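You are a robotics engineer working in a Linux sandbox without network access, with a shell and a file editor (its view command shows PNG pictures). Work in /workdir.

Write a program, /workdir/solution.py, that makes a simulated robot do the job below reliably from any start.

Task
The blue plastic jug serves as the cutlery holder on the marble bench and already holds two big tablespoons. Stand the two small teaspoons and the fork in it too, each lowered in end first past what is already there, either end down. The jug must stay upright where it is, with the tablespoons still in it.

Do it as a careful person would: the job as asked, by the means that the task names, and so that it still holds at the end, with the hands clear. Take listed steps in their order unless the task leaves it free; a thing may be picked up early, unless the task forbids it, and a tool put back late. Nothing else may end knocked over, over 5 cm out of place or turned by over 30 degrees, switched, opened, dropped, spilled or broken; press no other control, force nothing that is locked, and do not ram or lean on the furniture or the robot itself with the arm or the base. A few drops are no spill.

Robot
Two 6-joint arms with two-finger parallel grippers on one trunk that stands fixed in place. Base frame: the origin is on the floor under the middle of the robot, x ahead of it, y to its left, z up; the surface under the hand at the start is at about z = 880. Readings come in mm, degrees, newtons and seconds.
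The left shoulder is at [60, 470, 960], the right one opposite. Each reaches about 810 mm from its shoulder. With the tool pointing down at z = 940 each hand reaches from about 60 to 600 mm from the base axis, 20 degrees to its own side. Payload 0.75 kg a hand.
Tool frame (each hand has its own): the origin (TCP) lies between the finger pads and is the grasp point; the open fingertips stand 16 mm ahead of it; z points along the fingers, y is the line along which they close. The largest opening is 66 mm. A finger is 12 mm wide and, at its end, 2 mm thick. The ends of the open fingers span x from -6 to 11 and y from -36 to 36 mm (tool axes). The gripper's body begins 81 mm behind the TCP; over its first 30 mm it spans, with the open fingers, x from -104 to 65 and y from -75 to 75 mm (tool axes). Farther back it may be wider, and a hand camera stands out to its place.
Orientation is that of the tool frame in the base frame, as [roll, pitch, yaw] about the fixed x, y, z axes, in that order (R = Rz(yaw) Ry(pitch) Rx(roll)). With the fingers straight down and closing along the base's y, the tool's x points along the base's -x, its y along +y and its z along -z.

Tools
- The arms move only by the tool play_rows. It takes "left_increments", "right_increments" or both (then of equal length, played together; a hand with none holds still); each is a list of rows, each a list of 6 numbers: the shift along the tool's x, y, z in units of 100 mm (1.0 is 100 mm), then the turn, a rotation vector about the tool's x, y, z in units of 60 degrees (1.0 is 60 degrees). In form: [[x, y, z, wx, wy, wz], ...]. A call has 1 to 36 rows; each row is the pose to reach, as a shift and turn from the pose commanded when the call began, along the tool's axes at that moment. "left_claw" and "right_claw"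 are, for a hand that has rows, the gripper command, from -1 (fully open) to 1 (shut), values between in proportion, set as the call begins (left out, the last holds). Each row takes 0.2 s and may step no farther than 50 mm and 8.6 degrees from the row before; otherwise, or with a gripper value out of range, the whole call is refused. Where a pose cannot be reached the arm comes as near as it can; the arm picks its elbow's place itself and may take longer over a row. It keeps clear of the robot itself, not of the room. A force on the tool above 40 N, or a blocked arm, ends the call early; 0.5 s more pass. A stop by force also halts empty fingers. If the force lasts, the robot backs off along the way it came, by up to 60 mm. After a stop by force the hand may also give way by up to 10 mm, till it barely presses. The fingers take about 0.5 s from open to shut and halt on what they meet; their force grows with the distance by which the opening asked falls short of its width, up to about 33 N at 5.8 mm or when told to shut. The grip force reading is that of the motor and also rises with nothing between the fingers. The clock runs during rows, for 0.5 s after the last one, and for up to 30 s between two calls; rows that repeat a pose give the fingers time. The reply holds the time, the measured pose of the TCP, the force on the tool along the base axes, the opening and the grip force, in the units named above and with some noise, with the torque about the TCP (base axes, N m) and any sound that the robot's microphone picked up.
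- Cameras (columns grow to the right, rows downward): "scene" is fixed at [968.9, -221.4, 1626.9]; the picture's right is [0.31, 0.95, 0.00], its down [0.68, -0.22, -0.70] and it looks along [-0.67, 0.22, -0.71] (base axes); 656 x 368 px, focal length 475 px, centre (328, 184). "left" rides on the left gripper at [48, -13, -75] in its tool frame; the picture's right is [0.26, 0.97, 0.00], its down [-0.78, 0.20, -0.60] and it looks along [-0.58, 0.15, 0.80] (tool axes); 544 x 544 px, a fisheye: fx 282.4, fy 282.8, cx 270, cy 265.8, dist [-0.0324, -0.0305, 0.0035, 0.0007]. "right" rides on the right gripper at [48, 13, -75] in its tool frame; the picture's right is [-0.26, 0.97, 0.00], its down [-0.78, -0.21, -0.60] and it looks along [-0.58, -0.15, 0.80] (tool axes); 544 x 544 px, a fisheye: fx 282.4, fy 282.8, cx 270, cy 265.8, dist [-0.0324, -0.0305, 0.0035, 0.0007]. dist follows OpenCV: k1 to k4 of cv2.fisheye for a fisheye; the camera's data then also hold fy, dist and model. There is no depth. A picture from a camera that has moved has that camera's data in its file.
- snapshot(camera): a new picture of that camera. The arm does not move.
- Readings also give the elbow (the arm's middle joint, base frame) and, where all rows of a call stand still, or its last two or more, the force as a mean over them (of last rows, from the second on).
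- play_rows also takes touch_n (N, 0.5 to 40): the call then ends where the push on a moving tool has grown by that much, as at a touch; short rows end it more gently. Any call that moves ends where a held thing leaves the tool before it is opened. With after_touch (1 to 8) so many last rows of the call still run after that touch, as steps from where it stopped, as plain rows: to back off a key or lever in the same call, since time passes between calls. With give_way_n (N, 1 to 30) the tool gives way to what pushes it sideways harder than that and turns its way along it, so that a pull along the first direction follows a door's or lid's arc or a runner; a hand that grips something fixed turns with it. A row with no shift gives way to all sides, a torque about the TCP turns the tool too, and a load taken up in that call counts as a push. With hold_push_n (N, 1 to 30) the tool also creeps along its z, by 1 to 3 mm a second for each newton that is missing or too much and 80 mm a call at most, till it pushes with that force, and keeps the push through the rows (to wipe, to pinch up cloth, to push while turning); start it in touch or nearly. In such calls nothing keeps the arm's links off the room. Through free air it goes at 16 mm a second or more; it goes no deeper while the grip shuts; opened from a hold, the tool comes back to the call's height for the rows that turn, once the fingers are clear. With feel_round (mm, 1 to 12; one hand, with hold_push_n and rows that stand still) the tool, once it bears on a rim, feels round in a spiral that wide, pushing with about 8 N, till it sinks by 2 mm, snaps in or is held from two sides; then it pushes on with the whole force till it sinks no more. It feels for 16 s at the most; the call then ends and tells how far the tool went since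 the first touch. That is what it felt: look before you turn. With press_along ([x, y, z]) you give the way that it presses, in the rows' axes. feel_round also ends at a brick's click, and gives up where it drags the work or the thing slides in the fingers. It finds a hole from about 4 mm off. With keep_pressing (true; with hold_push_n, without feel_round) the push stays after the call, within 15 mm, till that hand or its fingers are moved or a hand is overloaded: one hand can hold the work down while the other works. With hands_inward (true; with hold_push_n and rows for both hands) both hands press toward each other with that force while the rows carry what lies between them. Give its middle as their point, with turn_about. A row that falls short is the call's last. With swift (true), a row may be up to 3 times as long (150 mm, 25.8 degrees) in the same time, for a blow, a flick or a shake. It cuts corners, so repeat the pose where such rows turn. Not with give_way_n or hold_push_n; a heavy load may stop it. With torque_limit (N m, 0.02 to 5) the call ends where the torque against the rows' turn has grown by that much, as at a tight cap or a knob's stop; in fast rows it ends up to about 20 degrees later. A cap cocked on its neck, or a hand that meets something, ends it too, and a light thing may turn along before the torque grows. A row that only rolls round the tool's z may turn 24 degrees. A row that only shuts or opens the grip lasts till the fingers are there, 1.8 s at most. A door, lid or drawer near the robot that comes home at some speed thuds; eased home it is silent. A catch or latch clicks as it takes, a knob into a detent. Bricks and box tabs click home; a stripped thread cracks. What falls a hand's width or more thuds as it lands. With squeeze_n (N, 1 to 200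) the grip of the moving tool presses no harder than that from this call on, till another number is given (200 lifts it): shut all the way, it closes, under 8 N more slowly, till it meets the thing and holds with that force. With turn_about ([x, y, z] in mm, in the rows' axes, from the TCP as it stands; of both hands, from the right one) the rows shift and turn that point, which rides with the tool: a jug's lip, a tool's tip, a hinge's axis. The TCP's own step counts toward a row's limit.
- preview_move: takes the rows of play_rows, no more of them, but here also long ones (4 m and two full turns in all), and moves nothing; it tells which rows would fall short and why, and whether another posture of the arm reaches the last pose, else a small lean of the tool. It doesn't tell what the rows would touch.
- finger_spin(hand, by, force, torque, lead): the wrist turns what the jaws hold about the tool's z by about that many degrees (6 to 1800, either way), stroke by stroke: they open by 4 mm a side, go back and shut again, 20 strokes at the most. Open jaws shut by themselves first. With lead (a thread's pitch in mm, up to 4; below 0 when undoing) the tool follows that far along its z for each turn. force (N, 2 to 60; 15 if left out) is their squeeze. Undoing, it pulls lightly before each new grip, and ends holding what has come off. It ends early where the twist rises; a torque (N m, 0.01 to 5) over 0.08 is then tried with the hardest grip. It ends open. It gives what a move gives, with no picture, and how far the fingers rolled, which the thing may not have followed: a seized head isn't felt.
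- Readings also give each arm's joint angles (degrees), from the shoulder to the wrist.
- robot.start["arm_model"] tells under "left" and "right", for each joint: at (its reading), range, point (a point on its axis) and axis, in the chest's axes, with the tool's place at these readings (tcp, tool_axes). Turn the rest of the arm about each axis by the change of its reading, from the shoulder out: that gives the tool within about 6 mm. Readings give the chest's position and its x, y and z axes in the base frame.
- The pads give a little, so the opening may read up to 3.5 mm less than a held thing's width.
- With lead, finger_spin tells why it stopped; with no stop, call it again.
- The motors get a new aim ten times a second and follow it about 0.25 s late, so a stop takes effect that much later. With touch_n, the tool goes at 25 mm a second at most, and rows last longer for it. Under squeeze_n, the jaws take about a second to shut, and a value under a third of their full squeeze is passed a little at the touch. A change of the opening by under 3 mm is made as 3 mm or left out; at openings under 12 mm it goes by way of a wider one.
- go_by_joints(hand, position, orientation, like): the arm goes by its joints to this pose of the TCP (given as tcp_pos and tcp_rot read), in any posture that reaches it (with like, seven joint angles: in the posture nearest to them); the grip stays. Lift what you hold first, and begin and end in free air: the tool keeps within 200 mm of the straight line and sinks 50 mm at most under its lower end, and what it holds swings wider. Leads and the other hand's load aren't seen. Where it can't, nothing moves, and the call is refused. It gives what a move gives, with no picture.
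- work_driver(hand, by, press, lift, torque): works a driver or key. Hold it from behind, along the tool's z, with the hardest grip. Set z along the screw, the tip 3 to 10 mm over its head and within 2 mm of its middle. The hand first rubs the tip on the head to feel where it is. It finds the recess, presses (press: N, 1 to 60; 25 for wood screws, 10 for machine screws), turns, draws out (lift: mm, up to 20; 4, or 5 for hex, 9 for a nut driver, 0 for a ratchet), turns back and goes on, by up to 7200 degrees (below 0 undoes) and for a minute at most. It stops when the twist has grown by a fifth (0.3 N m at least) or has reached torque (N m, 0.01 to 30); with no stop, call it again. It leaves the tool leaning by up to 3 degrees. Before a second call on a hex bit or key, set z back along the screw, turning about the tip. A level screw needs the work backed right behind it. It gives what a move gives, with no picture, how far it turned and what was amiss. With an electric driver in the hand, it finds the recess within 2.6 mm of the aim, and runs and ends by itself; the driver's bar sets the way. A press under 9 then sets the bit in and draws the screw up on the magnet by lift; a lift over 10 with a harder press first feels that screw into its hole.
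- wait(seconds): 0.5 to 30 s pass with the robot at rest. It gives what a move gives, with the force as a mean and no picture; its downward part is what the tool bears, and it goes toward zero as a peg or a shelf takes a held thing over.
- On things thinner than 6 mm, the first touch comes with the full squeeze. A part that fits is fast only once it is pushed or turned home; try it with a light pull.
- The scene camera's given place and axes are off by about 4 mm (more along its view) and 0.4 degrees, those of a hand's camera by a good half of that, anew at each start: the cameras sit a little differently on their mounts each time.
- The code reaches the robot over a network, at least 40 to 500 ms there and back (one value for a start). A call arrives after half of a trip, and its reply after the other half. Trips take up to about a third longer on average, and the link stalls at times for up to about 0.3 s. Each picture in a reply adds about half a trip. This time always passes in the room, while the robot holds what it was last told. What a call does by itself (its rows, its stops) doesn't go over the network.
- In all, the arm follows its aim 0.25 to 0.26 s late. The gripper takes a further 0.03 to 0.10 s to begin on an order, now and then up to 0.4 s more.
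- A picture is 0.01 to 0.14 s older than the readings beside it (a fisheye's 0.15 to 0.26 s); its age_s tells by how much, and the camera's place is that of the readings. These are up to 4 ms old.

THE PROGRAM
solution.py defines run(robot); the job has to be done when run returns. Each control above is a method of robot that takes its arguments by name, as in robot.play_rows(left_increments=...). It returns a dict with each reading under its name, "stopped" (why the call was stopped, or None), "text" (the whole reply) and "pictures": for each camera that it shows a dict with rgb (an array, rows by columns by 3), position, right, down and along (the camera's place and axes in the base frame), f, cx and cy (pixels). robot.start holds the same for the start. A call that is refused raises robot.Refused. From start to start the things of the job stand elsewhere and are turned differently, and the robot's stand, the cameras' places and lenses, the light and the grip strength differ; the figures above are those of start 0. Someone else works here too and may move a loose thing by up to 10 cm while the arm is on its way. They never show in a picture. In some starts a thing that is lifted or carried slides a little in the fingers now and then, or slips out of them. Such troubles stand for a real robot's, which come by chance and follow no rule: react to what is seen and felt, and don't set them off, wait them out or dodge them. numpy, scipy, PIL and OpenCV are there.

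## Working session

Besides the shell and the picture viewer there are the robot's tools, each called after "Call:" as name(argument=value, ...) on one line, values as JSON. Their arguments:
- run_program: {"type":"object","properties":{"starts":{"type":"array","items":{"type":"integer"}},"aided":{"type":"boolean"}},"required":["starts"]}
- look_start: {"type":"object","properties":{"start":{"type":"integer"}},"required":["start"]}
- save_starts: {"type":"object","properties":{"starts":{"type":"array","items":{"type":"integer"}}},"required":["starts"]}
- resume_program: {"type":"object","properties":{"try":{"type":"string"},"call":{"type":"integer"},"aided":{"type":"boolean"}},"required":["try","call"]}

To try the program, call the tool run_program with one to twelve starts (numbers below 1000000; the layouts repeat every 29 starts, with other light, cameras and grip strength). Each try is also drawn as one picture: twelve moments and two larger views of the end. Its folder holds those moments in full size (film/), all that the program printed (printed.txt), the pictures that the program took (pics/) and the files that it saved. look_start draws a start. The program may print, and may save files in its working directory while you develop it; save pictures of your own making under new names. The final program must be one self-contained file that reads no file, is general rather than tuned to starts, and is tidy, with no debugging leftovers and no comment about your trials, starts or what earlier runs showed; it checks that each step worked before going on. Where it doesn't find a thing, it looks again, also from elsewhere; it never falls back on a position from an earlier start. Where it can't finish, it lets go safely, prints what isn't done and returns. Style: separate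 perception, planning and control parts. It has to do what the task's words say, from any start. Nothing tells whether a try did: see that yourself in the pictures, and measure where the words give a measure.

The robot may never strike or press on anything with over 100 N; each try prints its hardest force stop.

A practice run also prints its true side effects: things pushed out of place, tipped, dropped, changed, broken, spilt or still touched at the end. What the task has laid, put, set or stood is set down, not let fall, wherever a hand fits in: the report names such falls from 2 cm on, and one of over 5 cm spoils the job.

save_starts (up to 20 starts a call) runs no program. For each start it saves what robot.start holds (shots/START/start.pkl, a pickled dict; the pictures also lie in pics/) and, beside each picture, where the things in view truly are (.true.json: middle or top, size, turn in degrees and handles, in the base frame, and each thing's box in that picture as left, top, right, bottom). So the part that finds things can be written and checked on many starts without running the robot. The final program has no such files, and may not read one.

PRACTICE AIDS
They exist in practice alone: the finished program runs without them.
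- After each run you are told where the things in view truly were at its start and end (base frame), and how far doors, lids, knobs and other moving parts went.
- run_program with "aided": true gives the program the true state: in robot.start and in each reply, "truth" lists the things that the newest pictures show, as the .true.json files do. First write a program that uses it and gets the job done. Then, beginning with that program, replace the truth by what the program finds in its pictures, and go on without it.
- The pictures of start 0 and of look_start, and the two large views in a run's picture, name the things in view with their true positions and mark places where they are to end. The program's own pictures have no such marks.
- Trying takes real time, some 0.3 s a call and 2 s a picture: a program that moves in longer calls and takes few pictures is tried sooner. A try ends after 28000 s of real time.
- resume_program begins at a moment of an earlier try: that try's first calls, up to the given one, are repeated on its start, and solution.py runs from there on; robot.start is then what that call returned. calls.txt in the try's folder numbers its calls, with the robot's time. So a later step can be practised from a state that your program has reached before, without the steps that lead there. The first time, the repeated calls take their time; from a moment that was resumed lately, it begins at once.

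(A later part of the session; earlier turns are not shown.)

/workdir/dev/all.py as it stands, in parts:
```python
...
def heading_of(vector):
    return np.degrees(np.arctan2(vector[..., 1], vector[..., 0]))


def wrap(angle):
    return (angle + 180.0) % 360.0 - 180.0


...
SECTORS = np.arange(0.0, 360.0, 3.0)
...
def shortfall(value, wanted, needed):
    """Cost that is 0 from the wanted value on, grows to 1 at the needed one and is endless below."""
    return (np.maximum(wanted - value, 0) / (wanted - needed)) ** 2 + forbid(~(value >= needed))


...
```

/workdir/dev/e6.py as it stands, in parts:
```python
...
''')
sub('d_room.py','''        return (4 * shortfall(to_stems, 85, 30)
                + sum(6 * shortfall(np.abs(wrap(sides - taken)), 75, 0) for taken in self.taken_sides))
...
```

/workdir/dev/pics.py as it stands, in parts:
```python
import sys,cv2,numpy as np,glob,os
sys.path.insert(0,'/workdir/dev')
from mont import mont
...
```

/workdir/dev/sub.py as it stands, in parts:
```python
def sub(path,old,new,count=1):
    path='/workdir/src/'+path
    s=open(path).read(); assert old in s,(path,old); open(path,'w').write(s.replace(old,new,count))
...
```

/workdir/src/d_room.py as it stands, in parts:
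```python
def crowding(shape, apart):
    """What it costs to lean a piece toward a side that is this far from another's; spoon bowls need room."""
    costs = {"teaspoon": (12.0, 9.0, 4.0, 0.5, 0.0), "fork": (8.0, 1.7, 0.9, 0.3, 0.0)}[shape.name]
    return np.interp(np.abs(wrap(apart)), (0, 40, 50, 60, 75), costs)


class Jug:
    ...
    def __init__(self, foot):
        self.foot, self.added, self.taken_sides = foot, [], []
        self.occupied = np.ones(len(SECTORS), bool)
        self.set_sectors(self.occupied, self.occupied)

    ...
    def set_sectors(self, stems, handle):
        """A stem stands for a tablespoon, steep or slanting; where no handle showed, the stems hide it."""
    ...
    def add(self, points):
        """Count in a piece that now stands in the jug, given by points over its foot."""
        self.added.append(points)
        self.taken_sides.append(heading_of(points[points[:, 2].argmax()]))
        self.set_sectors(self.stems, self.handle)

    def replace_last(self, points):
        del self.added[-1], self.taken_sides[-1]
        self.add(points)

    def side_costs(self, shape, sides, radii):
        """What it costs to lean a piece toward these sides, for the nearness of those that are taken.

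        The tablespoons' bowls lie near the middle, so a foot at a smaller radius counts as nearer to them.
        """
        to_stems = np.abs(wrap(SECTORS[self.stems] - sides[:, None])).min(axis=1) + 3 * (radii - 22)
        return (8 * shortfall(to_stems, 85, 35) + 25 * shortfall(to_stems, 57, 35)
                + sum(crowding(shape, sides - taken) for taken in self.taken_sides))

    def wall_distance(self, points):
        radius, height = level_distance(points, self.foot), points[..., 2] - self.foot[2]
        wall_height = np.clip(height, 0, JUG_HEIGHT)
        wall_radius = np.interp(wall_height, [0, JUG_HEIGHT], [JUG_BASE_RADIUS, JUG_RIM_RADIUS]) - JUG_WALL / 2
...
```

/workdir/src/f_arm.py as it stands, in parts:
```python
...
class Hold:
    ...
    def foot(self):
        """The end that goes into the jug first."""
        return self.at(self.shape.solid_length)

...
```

```bash
cd /workdir; cat src/f_arm.py; cat src/m_control.py
```

```text
# ----------------------------------------------------------------------------------------------
# Planning
# ----------------------------------------------------------------------------------------------

FULL_OPENING = 66.0
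GRASP_OPENING = 36.0
ROLLED_OPENING = 16.0
RELEASE_OPENING = 22.0
END_GRIPS = {"teaspoon": 19.0, "fork": 68.0}
LOOK_HEIGHTS = (100.0, 45.0)
LOOK_SLANTS = (0.0, 170.0)
CAMERA_FROM_TIP = np.array([44.0, 0.0, -91.0])
ENTRY_HEIGHT = 150.0
CHECKED_HEIGHTS = (2.0, 15.0, 30.0, 50.0, 75.0, 110.0, ENTRY_HEIGHT)
DRIFT_HEIGHT = 45.0
DESCENT_STOPS = (ENTRY_HEIGHT, 110.0, 75.0, DRIFT_HEIGHT, 26.0)
LAST_LEAN = 3.0
MIN_WRIST_BEND = 8.0
STRETCHED_ELBOW = 56.0
FINGERTIP_BALLS = 16

# How a piece may stand when it is let go: its foot's distance from the jug's axis, how far the foot drifts
# inward on the last stretch down, its lean toward the wall, how far short of the floor it stops, and a cost.
# A teaspoon with its foot near the wall would slide along it; the drift takes the foot round the tablespoons'
# bowls to nearer the middle.  It stops short only where the hand does not fit in any deeper.
STANCES = {"teaspoon": [(14, 0, 12, 0, 0.6), (18, 0, 11.5, 0, 0.0), (19, 5, 9, 0, 0.2), (21, 0, 10.5, 0, 0.5),
                        (21, 4, 8.5, 0, 0.6), (21, 8, 7, 0, 0.8), (24, 6, 6.5, 0, 3.0),
                        (18, 0, 11.5, 10, 4.0), (21, 0, 10.5, 10, 4.5), (21, 6, 8, 10, 4.5)],
           "fork": [(13, 0, 11.5, 0, 0.3), (17, 0, 10, 0, 0.0), (22, 0, 8, 0, 0.2), (26, 0, 7, 0, 0.5),
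                    (22, 0, 6, 0, 1.2)]}

# Weight, wanted gap and needed gap for the fingertips, the rest of the hand and the piece.  The models of the
# things are a little too large, so where nothing else will do a gap may fall short by that allowance.
MODEL_ALLOWANCE = 6.0
WALL_MARGINS = ((4, 8, 1), (4, 14, 2), (4, 8, 1))
CUTLERY_MARGINS = ((2, 5, -3), (4, 14, -2), (8, 7, -7))


class Kinematics:
    """One arm's geometry.  Joint vectors leave out the idle third reading and may be stacks."""

    def __init__(self, start, hand):
        model = start["arm_model"][hand]
        points = np.array([*model["point"], model["tcp"]]) + start["chest position"]
        self.shoulder = points[1]
        self.sense = np.sign(model["axis"][0][2])
        self.limits = np.delete(np.array(model["range"], float), 2, axis=0)
        self.limits[4, 0] = MIN_WRIST_BEND
        links = np.diff(points[[1, 3, 5, -1]], axis=0)
        self.lengths = np.linalg.norm(links, axis=1)
        upper_arm = rot_z(-self.sense * model["at"][0]) @ links[0]
        self.crook = np.degrees(np.arctan2(upper_arm[0], upper_arm[2])) - model["at"][1]

    def chain(self, joints):
        """Elbow, wrist and the tool's pose."""
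        q = np.moveaxis(joints, -1, 0)
        base = rot_z(self.sense * q[0])
        forearm = base @ rot_y(q[1] + q[2])
        axes = forearm @ rot_z(self.sense * q[3]) @ rot_y(q[4]) @ rot_z(self.sense * q[5])
        elbow = self.shoulder + (base @ rot_y(q[1] + self.crook))[..., 2] * self.lengths[0]
        wrist = elbow + forearm[..., 2] * self.lengths[1]
        return elbow, wrist, Pose(wrist + axes[..., 2] * self.lengths[2], axes)

    def pose(self, joints):
        return self.chain(joints)[2]

    def solve(self, pose):
        """Joints for a pose with the elbow up and the wrist bent forward; NaN where out of reach."""
        upper, fore, hand = self.lengths
        wrist = pose.position - pose.axes[..., 2] * hand - self.shoulder
        cosine = (np.sum(wrist ** 2, axis=-1) - upper ** 2 - fore ** 2) / (2 * upper * fore)
        elbow = np.arccos(np.where(np.abs(cosine) <= 1, cosine, np.nan))
        pitch = (np.arctan2(np.hypot(wrist[..., 0], wrist[..., 1]), wrist[..., 2])
                 - np.arctan2(fore * np.sin(elbow), upper + fore * cosine))
        base, pitch, elbow = heading_of(wrist), np.degrees(pitch), np.degrees(elbow)
        rest = transposed(rot_z(base) @ rot_y(pitch + elbow)) @ pose.axes
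        return np.stack([self.sense * base, pitch - self.crook, elbow + self.crook,
                         self.sense * heading_of(rest[..., 2]),
                         np.degrees(np.arccos(np.clip(rest[..., 2, 2], -1, 1))),
                         self.sense * heading_of(rest[..., 2, :] * [-1, 1, 1])], -1)

    def slack(self, joints):
        """Degrees to the nearest joint limit, the stretched elbow or the straight wrist."""
        room = np.minimum(joints - self.limits[:, 0], self.limits[:, 1] - joints).min(axis=-1)
        return np.nan_to_num(np.minimum(room, joints[..., 2] - self.crook - 8.0), nan=-180.0)

    def line(self, start, goal, step):
        """Joints along the straight way between two poses."""
        swing = turn_vector(goal.axes @ start.axes.T)
        count = max(np.linalg.norm(goal.position - start.position) / step, np.linalg.norm(swing) / 4.0)
        share = np.linspace(0, 1, int(count) + 2)[1:, None]
        return self.solve(Pose(start.position + share * (goal.position - start.position),
                               turn(share * swing) @ start.axes))


def box_balls(low, high, radius):
    """Balls (centre, radius) that fill a box."""
    spans = [np.linspace(a + radius, b - radius, int(np.ceil((b - a) / (1.8 * radius) - 0.15)))
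             for a, b in zip(low, high)]
    centres = np.column_stack(combinations(*spans))
    return np.c_[centres, np.full(len(centres), radius * 1.15)]


@lru_cache
def gripper_balls(camera_side, opening):
    """The gripper as balls in tool axes, the fingertips first."""
    balls = []
    for z, side in product((14, 8, 1, -7, -16, -26, -37, -49, -62, -72), (-1, 1)):
        edges = finger_corners(np.array([z]), opening, side).reshape(2, 2, 3)
        radius = max(abs(edges[0, 1, 1] - edges[0, 0, 1]) / 2, 2.0)
        balls.extend(np.c_[edges.mean(axis=1) + [[radius, 0, 0], [-radius, 0, 0]], [1.15 * radius] * 2])
    return np.concatenate([balls, box_balls((-24, -75, -111), (24, 75, -81), 14),
                           box_balls((-110, -21, -143), (-56, 21, -97), 12),
                           box_balls((-60, -21, -115), (-24, 21, -86), 10),
                           box_balls((28, 13 * camera_side - 11, -112), (65, 13 * camera_side + 11, -75), 9),
                           [(0, 0, -130, 42), (-40, 0, -135, 28), (0, 0, -165, 42), (0, 0, -200, 48)]])


@dataclass
class Hold:
    """A piece in the fingers: its handle's end and its axes, the first toward the head, in tool axes."""
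    grasp: "Grasp"
    end: np.ndarray
    axes: np.ndarray

    @property
    def shape(self):
        return self.grasp.shape

    def at(self, from_handle_end):
        return self.end + np.asarray(from_handle_end, float)[..., None] * self.axes[:, 0]

    @property
    def foot(self):
        """The end that goes into the jug first."""
        return self.at(self.shape.solid_length)

    def pivoted(self, pitch, yaw=0.0):
        """The hold once the piece has turned about the pinch."""
        pinch, swing = self.at(self.grasp.from_end), rot_y(pitch) @ rot_x(yaw)
        return Hold(self.grasp, pinch + swing @ (self.end - pinch), swing @ self.axes)

    def place(self, pose, piece_points):
        return pose.place(self.end + piece_points @ self.axes.T)

    def balls(self):
        """The piece as small balls round its outline."""
        outline = self.shape.points[::4] + [self.shape.length / 2, 0, 0]
        outline[:, 0] = np.minimum(outline[:, 0], self.shape.solid_length - 3)
        outline[:, 1] -= np.clip(outline[:, 1], -3, 3)
        return np.c_[self.end + outline @ self.axes.T, np.full(len(outline), 3.0)]


@dataclass
class Body:
    """An arm with its gripper at some opening and perhaps a piece in it."""
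    kinematics: Kinematics
    camera: np.ndarray
    opening: float = FULL_OPENING
    hold: Hold = None

    def balls(self, joints):
        """Centres and radii of the balls that make up the hand, what it holds and the forearm."""
        elbow, wrist, pose = self.kinematics.chain(joints)
        hand = gripper_balls(np.sign(self.camera[1]), round(self.opening))
        if self.hold is not None:
            hand = np.r_[hand, self.hold.balls()]
        forearm = wrist[..., None, :] + np.linspace(0, 1, 6)[:, None] * (elbow - wrist)[..., None, :]
        return np.concatenate([pose.place(hand[:, :3]), forearm], axis=-2), np.r_[hand[:, 3], [45.0] * 6]

    def gaps(self, joints, distance):
        """Each ball's gap to the things that a distance function describes."""
        centres, radii = self.balls(np.nan_to_num(joints))
        return distance(centres) - radii

    def clearance(self, joints, distance):
        return self.gaps(joints, distance).min(axis=-1)


# ----------------------------------------------------------------------------------------------
# Control
# ----------------------------------------------------------------------------------------------

JOINT_GRAIN = 0.12
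NARROWEST_HANDLE = 2.5
WIDEST_HANDLE = 13.0
MAX_RESUMES = 5


class Setback(Exception):
    """A step did not work; the job can go on from a fresh look."""


class ForceStop(Setback):
    """The arm was stopped because it read too great a force."""


class Arm:
    """Moves one arm along joint paths, aiming ahead of each joint by the lag that its friction causes."""

    def __init__(self, robot, hand):
        self.robot, self.hand, self.reading = robot, hand, robot.start
        self.kinematics = Kinematics(robot.start, hand)
        camera = (robot.start["pictures"][hand]["position"] - self.pose.position) @ self.pose.axes
        self.body = Body(self.kinematics, camera)
        self.rest_joints = self.kinematics.solve(Pose(self.kinematics.shoulder + [230, 0, 200], leaning_tool(0, 0)))
        self.aim = self.joints
        self.lag = np.outer([-1, 1], [0.3, 0.95, 0.6, 0.3, 0.35, 0.3])

    @property
    def pose(self):
        axes = Rotation.from_euler("xyz", self.reading[self.hand + "_tcp_rot"], degrees=True).as_matrix()
        return Pose(np.array(self.reading[self.hand + "_tcp_pos"], float), axes)

    @property
    def joints(self):
        return np.delete(np.array(self.reading[self.hand + "_joint angles"], float), 2)

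    @property
    def width(self):
        return self.reading[self.hand + "_gripper_width"]

    def look(self):
        return View(self.robot.snapshot(camera=self.hand)["pictures"][self.hand], self.pose, self.width)

    def reset_aim(self):
        """Make the commanded pose known again by commanding the one that the arm has."""
        self.aim = self.joints
        pose = self.kinematics.pose(self.aim)
        try:
            self.reading = self.robot.go_by_joints(
                hand=self.hand, position=pose.position.tolist(),
                orientation=Rotation.from_matrix(pose.axes).as_euler("xyz", degrees=True).tolist(),
                like=list(self.reading[self.hand + "_joint angles"]))
        except self.robot.Refused:
            self.aim = self.joints

    def rear_up(self):
        """Lift the hand from wherever it starts by leaning the whole arm back."""
        self.follow(joint_path(self.kinematics, [self.joints, self.joints - [0, 12, 0, 0, 0, 0]], 30.0), free=False)
        self.reset_aim()

    def follow(self, path, free=True):
        """Play a joint path; in free air, what is left of the error corrects the lag."""
        start, stretch, aims = self.joints, np.zeros(6), []
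        ahead = self.aim - start
        for joints, step in zip(path, np.diff(np.vstack([start, path]), axis=0)):
            stretch = np.where(step * stretch < 0, step, stretch + step)
            ahead = np.where(np.abs(stretch) > JOINT_GRAIN, np.where(stretch > 0, self.lag[1], self.lag[0]), ahead)
            aims.append(joints + ahead)
        self._play(np.array(aims + aims[-1:]))
        fell_short = (path[-1] - self.joints) * stretch > 0
        went_one_way = np.isclose(stretch, path[-1] - start) & (np.abs(self.joints - start) > JOINT_GRAIN)
        telling = (np.abs(stretch) > 1.5) | (np.abs(stretch) > JOINT_GRAIN) & (fell_short | went_one_way)
        for joint in np.flatnonzero(telling & free):
            self.lag[int(stretch[joint] > 0), joint] = np.clip((self.aim - self.joints)[joint], -2.5, 2.5)

    def _play(self, aims):
        """Command these postures in turn.  A stretched arm that its own friction has stopped carries on."""
        if not (self.kinematics.slack(aims) > -MIN_WRIST_BEND + 1).all():
            raise Setback(f"the {self.hand} arm cannot reach that far")
        for _ in range(MAX_RESUMES):
            try:
                return self._play_as_rows(aims)
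            except ForceStop:
                if self.joints[2] > STRETCHED_ELBOW:
                    raise
                aims = aims[np.abs(aims - self.joints).max(axis=1).argmin():]
        return self._play_as_rows(aims)

    def _play_as_rows(self, aims):
        aims = within_row_limits(self.kinematics, np.vstack([self.aim, aims]))
        while len(aims):
            start, poses = self.kinematics.pose(self.aim), self.kinematics.pose(aims[:36])
            swings = turn_vector(start.axes.T @ poses.axes)
            count = np.argmax(np.r_[np.linalg.norm(swings, axis=1), 180] > 120)
            rows = np.c_[(poses.position - start.position) @ start.axes / 100, swings / 60][:count]
            self.aim, aims = aims[count - 1], aims[count:]
            self._send(rows.tolist())

    def _send(self, rows, **more):
        try:
            self.reading = self.robot.play_rows(**{self.hand + "_increments": rows}, **more)
            trouble = self.reading["stopped"] or next((key for key in self.reading if "out of reach" in key), None)
        except self.robot.Refused as refusal:
            trouble = str(refusal)
        if trouble:
            self.reset_aim()
            if "left the tool" in trouble:
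                self.body.hold = None
            raise (ForceStop if "force" in trouble else Setback)(f"the {self.hand} arm stopped: {trouble}")

    def go(self, goal, room):
        corners = plan_route(self.body, room, self.joints, goal)
        if corners is None:
            raise Setback(f"there is no clear way for the {self.hand} arm")
        self.follow(joint_path(self.kinematics, corners, 32.0 if self.body.hold is None else 24.0))

    def slide(self, pose, step=12.0, free=True):
        """Move the tool straight to a pose."""
        self.follow(self.kinematics.line(self.kinematics.pose(self.joints), pose, step), free)

    def come_down(self, pose):
        """Bring the tool to just above a pose, with every joint already sliding the way that leads down."""
        self.slide(pose.shifted(32 * UP), 8.0)
        for height in (22.0, 14.0):
            if self.pose.position[2] > pose.position[2] + height + 2.0:
                self.slide(pose.shifted(height * UP), 8.0)

    def touch_down(self, pose, give=14.0, push=7.0, up=UP):
        """Lower the tool step by step until something holds it back, then take most of the push off.

        The joints stick and slip, so only a lag beyond those that the tool has lately made up counts,
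        and only once the upward force reads as much as `push`.
        """
        def height():
            return self.pose.position[2] - pose.position[2]

        def aim_at(goal):
            self._play(np.array([self.kinematics.solve(pose.shifted(goal * up)) + lead] * 2))

        lead = self.aim - self.kinematics.solve(pose.shifted(height() * up))
        lag, free_lag = 0.0, 4.5
        for goal in np.arange(height() - 2.0, -give, -2.0):
            try:
                aim_at(goal)
            except ForceStop:
                return
            earlier, lag = lag, height() - goal
            if lag < earlier + 0.8:
                free_lag = max(free_lag - 1.2, earlier, lag)
            elif lag > free_lag + 3.3 and self.reading[self.hand + "_ft_force"][2] > push:
                aim_at(goal + lag - free_lag - 1.0)
                return

    def follow_within_reach(self, path):
        if count := np.argmin(np.r_[self.kinematics.slack(path) > -2, False]):
            self.follow(path[:count], free=False)

    def lean_over(self, side):
        """Lean a held piece that stands on its foot a little farther toward a side."""
        pose, foot = self.kinematics.pose(self.joints), self.body.hold.foot
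        leaning = Pose.putting(foot, pose.place(foot[None])[0], turn(LAST_LEAN * toward(side + 90)) @ pose.axes)
        self.follow_within_reach(self.kinematics.line(pose, leaning, 2.0))

    def withdraw(self):
        """Draw the open fingers back along themselves, then up as far as the arm reaches."""
        back, up = way_out(self.pose)
        line = self.kinematics.line
        self.follow_within_reach(np.r_[line(self.pose, back, 7.0), line(back, up, 10.0)])

    def grip(self, opening, rows=4):
        self._send([[0.0] * 6] * rows, **{self.hand + "_claw": 1 - 2 * opening / FULL_OPENING})
        self.body.opening = opening or self.width

    def pinch(self, hold):
        self.grip(0.0, rows=6)
        self.body.hold = hold

    def let_go(self, opening=RELEASE_OPENING):
        self.grip(opening, rows=5)
        self.body.hold = None

    def holds(self):
        """Whether the fingers are shut on something as wide as a handle."""
        return self.body.hold is not None and NARROWEST_HANDLE < self.width < WIDEST_HANDLE

    def check_hold(self):
        if not self.holds():
            raise Setback(f"the {self.hand} hand holds no handle")
```

```bash
cd /workdir; cat src/c_see2.py; ls dev runs; cat dev/t_lean.py dev/t_tb.py
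```

```text
def disc(radius):
    return cv2.getStructuringElement(cv2.MORPH_ELLIPSE, (2 * int(round(radius)) + 1,) * 2)


def blueness(view):
    """0 on grey things, about 1 on the jug, whether lit or shaded."""
    red, green, blue = cv2.GaussianBlur(view.rgb, (0, 0), 0.6).transpose(2, 0, 1)
    return np.clip(2.0 * (blue - np.maximum(red, 0.9 * green)) / (blue + 12.0), 0.0, 1.0)


def find_jug(view):
    """Foot of the jug's axis, where both its base and its mouth would lie on blue; None if unseen."""
    blue = cv2.morphologyEx(((blueness(view) > 0.6) * view.usable).astype(np.float32), cv2.MORPH_CLOSE, disc(3))
    cover = 0.0
    for height, radius in ((0.0, JUG_BASE_RADIUS), (JUG_HEIGHT, JUG_RIM_RADIUS)):
        grid = Grid(*WORK_AREA, 2.0, BENCH_Z + height)
        kernel = disc(radius / grid.cell).astype(np.float32)
        cover = cover + cv2.filter2D(view.sample(blue, view.project(grid.points)), -1, kernel / kernel.sum()) / 2
    if cover.max() < 0.6:
        return None
    return np.r_[grid.points[cover > cover.max() - 0.01][:, :2].mean(axis=0), BENCH_Z]


def blue_excess(view):
    return 0.3 * (view.rgb[..., 2] - view.rgb[..., 0])


def fit_rim(view, near, reach):
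    """Fit of the jug's rim within reach of a place, or None if it does not show there."""
    blue = blue_excess(view)
    span = reach + JUG_RIM_RADIUS + 10
    grid = Grid(near - span, near + span, 3.0, near[2])
    fits = []
    for guess in outline_guesses(edge_field(view, blue, grid), grid, JUG_RIM, [0.0], 3):
        fit = OutlineFit(guess, RIM_SPREAD)
        support = fit.add(view, blue, (10.0, 6.0, 3.0, 2.0))
        borne_out = np.nansum(support) > max(10, 0.4 * np.isfinite(support).sum())
        if borne_out and np.linalg.norm(fit.centre - near) < reach:
            fits.append((np.nansum(support), fit))
    return max(fits, key=lambda scored: scored[0])[1] if fits else None


def sector_points(radii, heights):
    """Points at the given radii and heights over the jug's foot, in a row for each sector."""
    return toward(SECTORS)[:, None] * np.reshape(radii, (-1, 1)) + np.multiply.outer(heights, UP)


def sample_sectors(view, rim, image, radii, heights):
    pixels = view.project(rim.centre - JUG_HEIGHT * UP + sector_points(radii, heights), rim.twist)
    return np.where(view.shows(pixels), view.sample(image, pixels), np.nan)


def paleness(view):
    red, _, blue = cv2.GaussianBlur(view.rgb, (0, 0), 0.6).transpose(2, 0, 1)
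    return red / (blue + 30)


def stem_sectors(view, rim):
    """Sectors where something pale, and narrower than a sheen, runs from inside the jug up to its rim."""
    pale = sample_sectors(view, rim, paleness(view), np.arange(44.0, 55.0, 2.0), JUG_HEIGHT)
    pale = white_tophat(np.nan_to_num(pale), (15, 1), mode="wrap")
    strength = maximum_filter1d(pale, 3, axis=0, mode="wrap").min(axis=1)
    return strength > max(0.1, 0.25 * strength.max())


def occupied_sectors(view, rim):
    """Sectors where a pale handle leans toward the jug's wall, whether or not it reaches the rim."""
    pale = np.nan_to_num(sample_sectors(view, rim, paleness(view), np.linspace(38, 49, 7), np.linspace(88, 118, 7)))
    ridge = pale - (np.roll(pale, 5, axis=0) + np.roll(pale, -5, axis=0)) / 2
    return np.median(maximum_filter1d(ridge, 3, axis=0, mode="wrap"), axis=1) > 0.13


def new_side(before, after, expected):
    """The side nearest to the expected one that has become occupied, or None."""
    fresh = SECTORS[after & ~maximum_filter1d(before, 7, mode="wrap")]
    if len(fresh) < 2:
        return None
    nearest = fresh[np.abs(wrap(fresh - expected)).argmin()]
    offsets = wrap(fresh - nearest)
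    return nearest + offsets[np.abs(offsets) < 25].mean()


def handle_sectors(view, rim):
    """Sectors where the blue of a handle shows beside the jug."""
    blue = (blueness(view) > 0.7).astype(np.float32)
    body = sector_points([JUG_RIM_RADIUS + 5, JUG_BASE_RADIUS + 10], [0.0, -JUG_HEIGHT]).reshape(-1, 3)
    cv2.fillConvexPoly(blue, cv2.convexHull(view.project(rim.centre + body, rim.twist).astype(np.int32)), 0.0)
    shown = np.nansum(sample_sectors(view, rim, blue, *JUG_HANDLE.T), axis=1)
    return shown > max(3.0, 0.8 * shown.max())


def pale_contrast(view, points):
    """How much paler the outline round some points is than the blue about it."""
    outline = cv2.convexHull(np.round(8 * view.project(points)).astype(np.int32))
    zones = np.zeros_like(view.usable)
    cv2.polylines(zones, [outline], True, 1, 6, shift=3)
    cv2.fillConvexPoly(zones, outline, 2, shift=3)
    around, inside = (view.rgb[..., 0][zones * view.usable == zone] for zone in (1, 2))
    if min(len(around), len(inside)) < 25:
        return 0.0
    return (inside.mean() - around.mean()) * min(1.0, np.sqrt(len(inside) / 90))


def pivot_by_bowl(view, pose, hold):
    contrast, pitch = max((pale_contrast(view, hold.pivoted(pitch, yaw).place(pose, TEASPOON_BOWL)), pitch)
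                          for pitch, yaw in product(range(-10, 21), range(-5, 6)))
    return pitch if contrast > 15 and abs(pitch) > 1 else 0


def pivot_by_handle(view, pose, hold):
    """Edges of either sign count, so their directions are doubled, as the squares of complex numbers."""
    down, right = np.gradient(cv2.GaussianBlur(view.grey, (0, 0), 1.2))
    edges = (right + 1j * down) ** 2 / (right ** 2 + down ** 2 + 4.0) * view.usable
    edges = cv2.GaussianBlur(np.dstack([edges.real, edges.imag]).astype(np.float32), (0, 0), 2.5)
    points = hold.shape.points + [hold.shape.length / 2, 0.0, -1.5]
    near_end = points[:, 0] < 48
    points = points[near_end] - np.outer(np.arange(-12, 29, 1.5), [1, 0, 0])[:, None]
    outlines = points, points + 0.1 * np.cross(UP, hold.shape.normals[near_end])

    def support(turned):
        at, ahead = (view.project(turned.place(pose, outline)) for outline in outlines)
        along = np.angle((ahead - at) @ [1, 1j])
        return np.max(-(view.sample(edges, at) @ [1, 1j] * np.exp(-2j * along)).real.mean(axis=1))

    score, pitch = max((support(hold.pivoted(pitch, yaw)), pitch)
                       for pitch, yaw in product(range(-8, 27), range(-7, 8)))
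    return pitch if score > 0.4 and pitch > 4 else 0


def find_pivot(view, pose, hold):
    """By how much a piece held over the jug has turned about the pinch; 0 if that does not show.

    A teaspoon's bowl shows against the jug's blue; of the fork, the handle's end is near the camera.
    """
    return (pivot_by_bowl if hold.shape is TEASPOON else pivot_by_handle)(view, pose, hold)


def bare_bench(view, grid):
    """Cells where the view shows plain marble; veins and cutlery, thin and bright, count as such."""
    pixels = view.project(grid.points)
    seen = view.shows(pixels)
    rgb = view.sample(cv2.GaussianBlur(view.rgb, (0, 0), 1.0), pixels) + 8.0
    light = rgb.mean(axis=2)
    tint = cv2.GaussianBlur(np.dstack([rgb[..., 0] - rgb[..., 2], 2 * rgb[..., 1] - rgb[..., 0] - rgb[..., 2]])
                            / light[..., None], (0, 0), 1.0)
    likely = seen & (light > 0.75 * np.percentile(light[seen], 75)) & (np.abs(tint).max(axis=2) < 0.3)
    if likely.sum() < 500:
        return np.zeros_like(seen)
    off_tint = np.abs(tint - np.median(tint[likely], axis=0)) / [0.13, 0.055]
    level = np.log(cv2.morphologyEx(light, cv2.MORPH_OPEN, disc(16 / grid.cell)))
    step = np.hypot(*np.gradient(cv2.GaussianBlur(level, (0, 0), 0.8))) / grid.cell
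    bare = seen & (off_tint.max(axis=2) < 1) & (light > 0.5 * np.median(light[likely])) & (step < 0.022)
    bare = cv2.morphologyEx(bare.astype(np.uint8), cv2.MORPH_OPEN, disc(14 / grid.cell))
    count, label, stats, _ = cv2.connectedComponentsWithStats(bare)
    return (bare > 0) & (stats[:, cv2.CC_STAT_AREA] * grid.cell ** 2 > 9000)[label]
dev:
all.py
arm0.py
base.py
build.sh
cam.py
dbg.py
e1.py
e2.py
e3.py
e4.py
e5.py
e6.py
e7.py
e8.py
inject.py
kin.py
lib.py
m.png
m1.png
m2.png
m4.png
m6.png
mk_rel.py
mont.py
o1.txt
o2.txt
pics.py
score.pkl
score2.pkl
show.py
sub.py
sum.py
t_all.py
t_body.py
t_brk.py
t_cal.py
t_desc.py
t_find.py
t_floor.py
t_force.py
t_g.py
t_gap.py
t_gl1.py
t_gl2.py
t_gl3.py
t_gl4.py
t_gl5.py
t_held.py
t_jug.py
t_jug2.py
t_land.py
t_lean.py
t_mask.py
t_mask2.py
t_mask3.py
t_moved.py
t_nadir.py
t_nadir2.py
t_occ.py
t_occ2.py
t_occ3.py
t_occ4.py
t_one.py
t_over.py
t_over2.py
t_pair.py
t_parts.py
t_piv.py
t_plan.py
t_plan2.py
t_plan3.py
t_plan4.py
t_rect.py
t_rel.py
t_score.py
t_score2.py
t_score3.py
t_sides.py
t_state.py
t_stem1.py
t_stem2.py
t_stem3.py
t_stem4.py
t_steps.py
t_tail.py
t_tail2.py
t_tail3.py
t_tb.py
t_tb2.py
t_td.py
t_track.py
t_x.py
tr.sh
wave.sh
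x1.py
x2.py

runs:
003_start0
004_start1
005_start1
006_start1
007_start1
008_start0
008_start2
009_start14
009_start15
009_start17
009_start21
009_start23
009_start25
009_start38
009_start7
010_start0
010_start17
010_start9
011_start5
012_start5
013_start0
013_start5
013_start9
014_start0
015_start0
016_start0
016_start2
016_start5
016_start9
017_start0
017_start2
017_start5
017_start9
018_start0
018_start1
018_start10
018_start3
018_start4
018_start6
018_start7
018_start8
019_start11
019_start12
019_start13
019_start14
019_start15
019_start16
019_start17
019_start18
019_start19
019_start8
020_start11
020_start20
020_start21
020_start22
020_start23
020_start24
020_start25
020_start26
020_start27
020_start28
021_start21
021_start22
021_start31
021_start39
021_start43
021_start44
021_start52
021_start54
022_start100
022_start101
022_start102
022_start103
022_start104
022_start105
022_start106
022_start107
022_start108
022_start52
023_start101
023_start107
024_start107
025_start107
026_start107
027_start107
028_start108
029_start101
029_start107
030_start101
030_start107
031_start101
031_start107
032_start100
032_start101
032_start105
032_start107
032_start108
032_start12
032_start26
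032_start28
033_start101
033_start107
033_start26
034_start12
034_start26
034_start3
035_start109
035_start110
035_start111
035_start112
035_start113
035_start114
035_start115
035_start116
035_start117
035_start118
036_start114
036_start116
037_start116
037_start120
037_start125
037_start127
037_start130
037_start131
037_start139
037_start141
037_start145
037_start146
038_start131
038_start174
038_start175
038_start185
038_start189
038_start197
039_start175
039_start176
039_start178
039_start185
039_start187
039_start188
039_start197
039_start199
040_start175
import sys,re,glob,math
for a in sys.argv[1:]:
  for d in sorted(glob.glob(f'/workdir/runs/{a}_*'),key=lambda d:int(d.split('start')[1])):
    try: L=open(d+'/trace.txt').read().replace('[ ','[').split('\n')
    except: continue
    held=None; out=[]; pend=None; seen=[]
    for i,l in enumerate(L):
        if 'held #' in l: held=l
        if 'plan_move' in l: mv=l
        if 'find_pivot' in l: piv=l.split('#')[1].split()[1]
        if 'placed' in l and held:
            m=re.search(r'dyaw(\S+) dtilt(\S+) \[(\d+)',held); f=[float(x) for x in re.search(r'placed \[([^\]]*)\]',l)[1].split()]
            side=float(re.search(r'side (\S+)',l)[1]); dr=re.search(r'drift(\d+D?)',l)
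            v=lambda k:[float(x) for x in re.search(k+r' \[([^\]]*)\]',held)[1].replace(',',' ').split()]
            try:
                c=[a+b-j for a,b,j in zip(v(' model'),v('true-model'),v('jug'))]; cs=f"c(r{math.hypot(*c):.0f} s{math.degrees(math.atan2(c[1],c[0]))%360:.0f})"
            except Exception: cs=''
            held=None; B=[]
            for k in L[i+1:i+14]:
                if 'in jug teaspoon' in k or 'in jug fork' in k: B.append((k.split('in jug ')[1][0],*map(int,re.search(r'r(\d+) side(\d+) z(\d+).*tilt(\d+)',k).groups())))
                if 'plan_move' in k: break
            out.append(f"{'t' if 'from19' in mv else 'f'} r{math.hypot(*f[:2]):.0f}+{dr[1] if dr else ''} s{side:.0f} p{piv} "+(f"dt{m[2]} z{int(m[3])-884}" if m else '?')+f' {cs} -> '+' '.join(f'{b[0]}(r{b[1]} s{b[2]} z{b[3]})' for b in B))
    print(d[14:],'\n     '.join(out))
import sys,re,glob,math
for d in sorted(sum((glob.glob(f'/workdir/runs/{a}_*') for a in sys.argv[1:]),[])):
    try: L=open(d+'/trace.txt').read().replace('[ ','[').split('\n')
    except: continue
    blocks=[]; prev=False; pl=[]; last=None
    for l in L:
        m=re.search(r'in jug (\w+) r(\d+) side(\d+) z(\d+) \[(\d+)\.0, (\d+)',l)
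        if m:
            if not prev: blocks.append([]); pl.append(last); last=None
            blocks[-1].append((m[1],*map(int,m.groups()[1:])))
        prev=bool(m)
        if 'placed' in l and not prev and last is None:
            f=[float(x) for x in re.search(r'placed \[([^\]]*)\]',l)[1].split()]
            last=(math.hypot(*f[:2]),float(re.search(r'side (\S+)',l)[1]),float(re.search(r' c(\S+)',l)[1]))
        if 'plan_move' in l: last=None
    if not blocks: continue
    xy=lambda b:(b[1]*math.cos(math.radians(b[2])),b[1]*math.sin(math.radians(b[2])))
    T=lambda B:[b for b in B if b[0]=='tablespoon']
    def mv(A,B):
        A,B=T(A),T(B)
        if len(A)<2 or len(B)<2: return [-1]
        return min(([round(math.dist(xy(a),xy(b))) for a,b in zip(A,P)] for P in (B,B[::-1])),key=sum)
    s0=[b[2] for b in T(blocks[0]) if b[3]>968]
    if not s0: continue
    out=[]
    for A,B,p in zip(blocks,blocks[1:],pl[1:]):
        out.append((f'r{p[0]:.0f} s{(p[1]-s0[0]+180)%360-180:4.0f} c{p[2]:4.1f}' if p else '-')+f' m{max(mv(A,B)):2d}')
    n=int(d.split('start')[1]); print(d[14:17],f'{n:3d} L{n%29:2d}',' | '.join(out),'| tot',max(mv(blocks[0],blocks[-1])))
```

```bash
cd /workdir; cat > /tmp/e.py <<'EOF'
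import sys; sys.path.insert(0,'/workdir/dev')
from sub import sub
sub('d_room.py','''        self.foot, self.added, self.taken_sides = foot, [], []
''','''        self.foot, self.added = foot, []
''')
sub('d_room.py','''        """Count in a piece that now stands in the jug, given by points over its foot."""
        self.added.append(points)
        self.taken_sides.append(heading_of(points[points[:, 2].argmax()]))
        self.set_sectors(self.stems, self.handle)

    def replace_last(self, points):
        del self.added[-1], self.taken_sides[-1]
        self.add(points)
''','''        """Count in a piece that now stands in the jug, given by points over the jug's foot, its own foot first."""
        self.added.append(points)
        self.set_sectors(self.stems, self.handle)

    def replace_last(self, points):
        del self.added[-1]
        self.add(points)
''')
sub('d_room.py','''        to_stems = np.abs(wrap(SECTORS[self.stems] - sides[:, None])).min(axis=1) + 3 * (radii - 22)
        return (8 * shortfall(to_stems, 85, 35) + 25 * shortfall(to_stems, 57, 35)
                + sum(crowding(shape, sides - taken) for taken in self.taken_sides))
''','''        to_stems = np.abs(wrap(SECTORS[self.stems] - sides[:, None])).min(axis=1) + 3 * (radii - 22)
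        costs = 8 * shortfall(to_stems, 85, 35) + 25 * shortfall(to_stems, 57, 35)
        for points in self.added:
            foot_and_top = points[[0, points[:, 2].argmax()]]
            costs += crowding(shape, sides[:, None] - heading_of(foot_and_top)).max(axis=1)
        return costs
''')
EOF
python3 /tmp/e.py; grep -n taken_sides -r src dev/*.py; cat dev/build.sh; cat dev/t_state.py | head -60; python3 dev/t_lean.py 038 040
```

```text
dev/all.py:602:        self.foot, self.added, self.taken_sides = foot, [], []
dev/all.py:637:        self.taken_sides.append(heading_of(points[points[:, 2].argmax()]))
dev/all.py:641:        del self.added[-1], self.taken_sides[-1]
dev/all.py:651:                + sum(crowding(shape, sides - taken) for taken in self.taken_sides))
dev/e2.py:7:             + sum(4 * shortfall(np.abs(wrap(side - taken)), 70, 0) for taken in room.jug.taken_sides))''','''forbid(~(largest_step(joints) < 35)))''')
dev/e2.py:18:                + sum(6 * shortfall(np.abs(wrap(sides - taken)), 75, 0) for taken in self.taken_sides))
dev/e3.py:105:sub('d_room.py','''        self.foot, self.added, self.taken_sides = foot, [], []
dev/e3.py:106:        self.set_sectors(np.ones(len(SECTORS), bool), np.ones(len(SECTORS), bool))''','''        self.foot, self.added, self.taken_sides = foot, [], []
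dev/e3.py:264:        del self.added[-1], self.taken_sides[-1]
dev/e6.py:84:                + sum(6 * shortfall(np.abs(wrap(sides - taken)), 75, 0) for taken in self.taken_sides))
dev/e6.py:85:''','''        return 4 * shortfall(to_stems, 85, 30) + sum(crowding(sides - taken) for taken in self.taken_sides)
#!/bin/bash
# usage: build.sh [extra files appended]
cd /workdir; cat src/[a-y]_*.py "$@" > solution.py; python3 -m py_compile solution.py && wc -l solution.py; rm -rf __pycache__
from lib import *
from t_plan import start
def rebuild(run,upto,stems,handle):
    log=pickle.load(open(f'/workdir/runs/{run}/log.pkl','rb')); room=Room()
    for i,l in enumerate(log[:upto+1]):
        if l['cam']=='scene':
            v=View(l['pic']); room.note_jug(find_jug(v)); room.take_in(v)
        elif l['tag']=='look' and l['width']>60: room.take_in(View(l['pic'],Pose(*l['pose']),l['width']))
    inside=lambda a,b:(wrap(SECTORS-a)>=0)&(wrap(SECTORS-b)<=0)
    room.jug.set_sectors(inside(*stems),inside(*handle))
    st,_=start(int(run.split('start')[1])%29)
    B={h:Body(Kinematics(st,h),np.array([48,13*(1 if h=='right' else -1),-75.])) for h in('left','right')}
    return room,B
def explain(room,B,piece):
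    pl={(h,g):plan_placing(b,room,g.hold()) for h,b in B.items() for g in end_grasps(piece.shape)}
    for (h,g),p in pl.items():
        if p is None: print(h,g.lean,'none'); continue
        line=f'{h} {g.lean} place c{p.cost:.1f} s{p.side} direct {grasp_cost(B[h],room,g,piece):.1f}'
        for hand,body in B.items():
            takes=sorted(((c+grasp_cost(body,room,m,piece),m) for c,m in middle_grasps(piece.shape)),key=lambda t:t[0])
            best=[]
            for k,(c,m) in enumerate(takes):
                if np.isfinite(c) and (s:=plan_spot(room,piece,(body,m),(B[h],g),[piece])): best.append((round(c+s[0],1),k,round(c,1),m.lean,m.spin,m.roll,s[1].centre[:2].tolist(),s[1].heading))
            line+=f' | by {hand[0]}: {min(best) if best else None}'
        print(line.replace('np.float64',''))
if __name__=='__main__':
    room,B=rebuild('038_start197',25,(120,144),(117,120)); room.note_jug(np.array([452,7,880.]))
    p=Piece(TEASPOON,np.array([461,159,884.]),-177); room.pieces=[p]; room.update_clutter()
    room.jug.add(Placing(np.array([16.1,-13.5,4]),0,0,0,320,0).resting(TEASPOON,320))
    print(room.front_edge); explain(room,B,p)
    im=np.dstack([(room.votes>0.3)*200,(room.to_clutter>35)*200,(room.votes>0)*100]).astype(np.uint8); cv2.imwrite('m.png',cv2.resize(im[::-1,::-1],None,fx=2,fy=2))
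038_start131 t r18+0 s250 p-2 dt-1 z0 c(r33 s254) -> t(r34 s253 z945)
     t r21+8 s60 p0 dt1 z0 c(r34 s63) -> t(r34 s253 z945) t(r37 s63 z945)
     f r22+0 s130 p0 dt-0 z-1  -> t(r34 s260 z945) t(r37 s59 z945) f(r43 s130 z978)
038_start174 t r21+8 s50 p2 dt0 z1 c(r35 s44) -> t(r4 s146 z927)
     t r21+8 s10 p6 dt4 z149  -> t(r13 s63 z928) t(r5 s143 z927)
     f r26+0 s0 p0 dt-8 z21  -> 
038_start175 t r19+5 s10 p0 dt3 z7 c(r35 s12) -> t(r38 s14 z946)
     t r18+0 s310 p3 dt-8 z0 c(r29 s316) -> t(r38 s14 z946) t(r28 s316 z943)
     f r17+0 s60 p0 dt1 z0 c(r39 s64) -> t(r39 s9 z946) t(r29 s316 z943) f(r42 s43 z978)
038_start185 t r21+4 s0 p0 dt2 z3 c(r35 s0) -> t(r38 s2 z946)
     t r18+0 s60 p2 dt-1 z-2 c(r33 s59) -> t(r34 s60 z945) t(r39 s1 z946)
     f r26+0 s330 p0 dt8 z0 c(r44 s329) -> t(r18 s171 z937) t(r11 s100 z928) f(r44 s332 z980)
038_start189 t r19+5 s40 p4 dt1 z-2 c(r32 s41) -> t(r34 s40 z945)
     t r21+8 s230 p0 dt0 z-1 c(r33 s235) -> t(r34 s40 z945) t(r36 s233 z945)
     f r22+0 s140 p10 dt1 z7 c(r37 s144) -> t(r34 s40 z945) t(r36 s233 z945) f(r44 s133 z978)
038_start197 t r21+8 s320 p3 dt-1 z-1 c(r32 s311) -> t(r35 s319 z945)
     t r24+6 s320 p6 dt3 z146 c(r18 s264) -> t(r35 s313 z944) t(r17 s267 z937)
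     f r26+0 s10 p0 dt1 z8 c(r47 s1) -> t(r30 s336 z942) t(r19 s264 z938) f(r46 s4 z979)
040_start175 t r21+8 s0 p0 dt4 z5 c(r33 s3) -> t(r30 s315 z940)
     t r19+5 s350 p3 dt0 z0 c(r32 s0) -> t(r34 s0 z945) t(r20 s276 z932)
     f r17+0 s40 p0 dt6 z3 c(r39 s35) -> t(r37 s9 z945) t(r21 s275 z932) f(r44 s31 z979)
```

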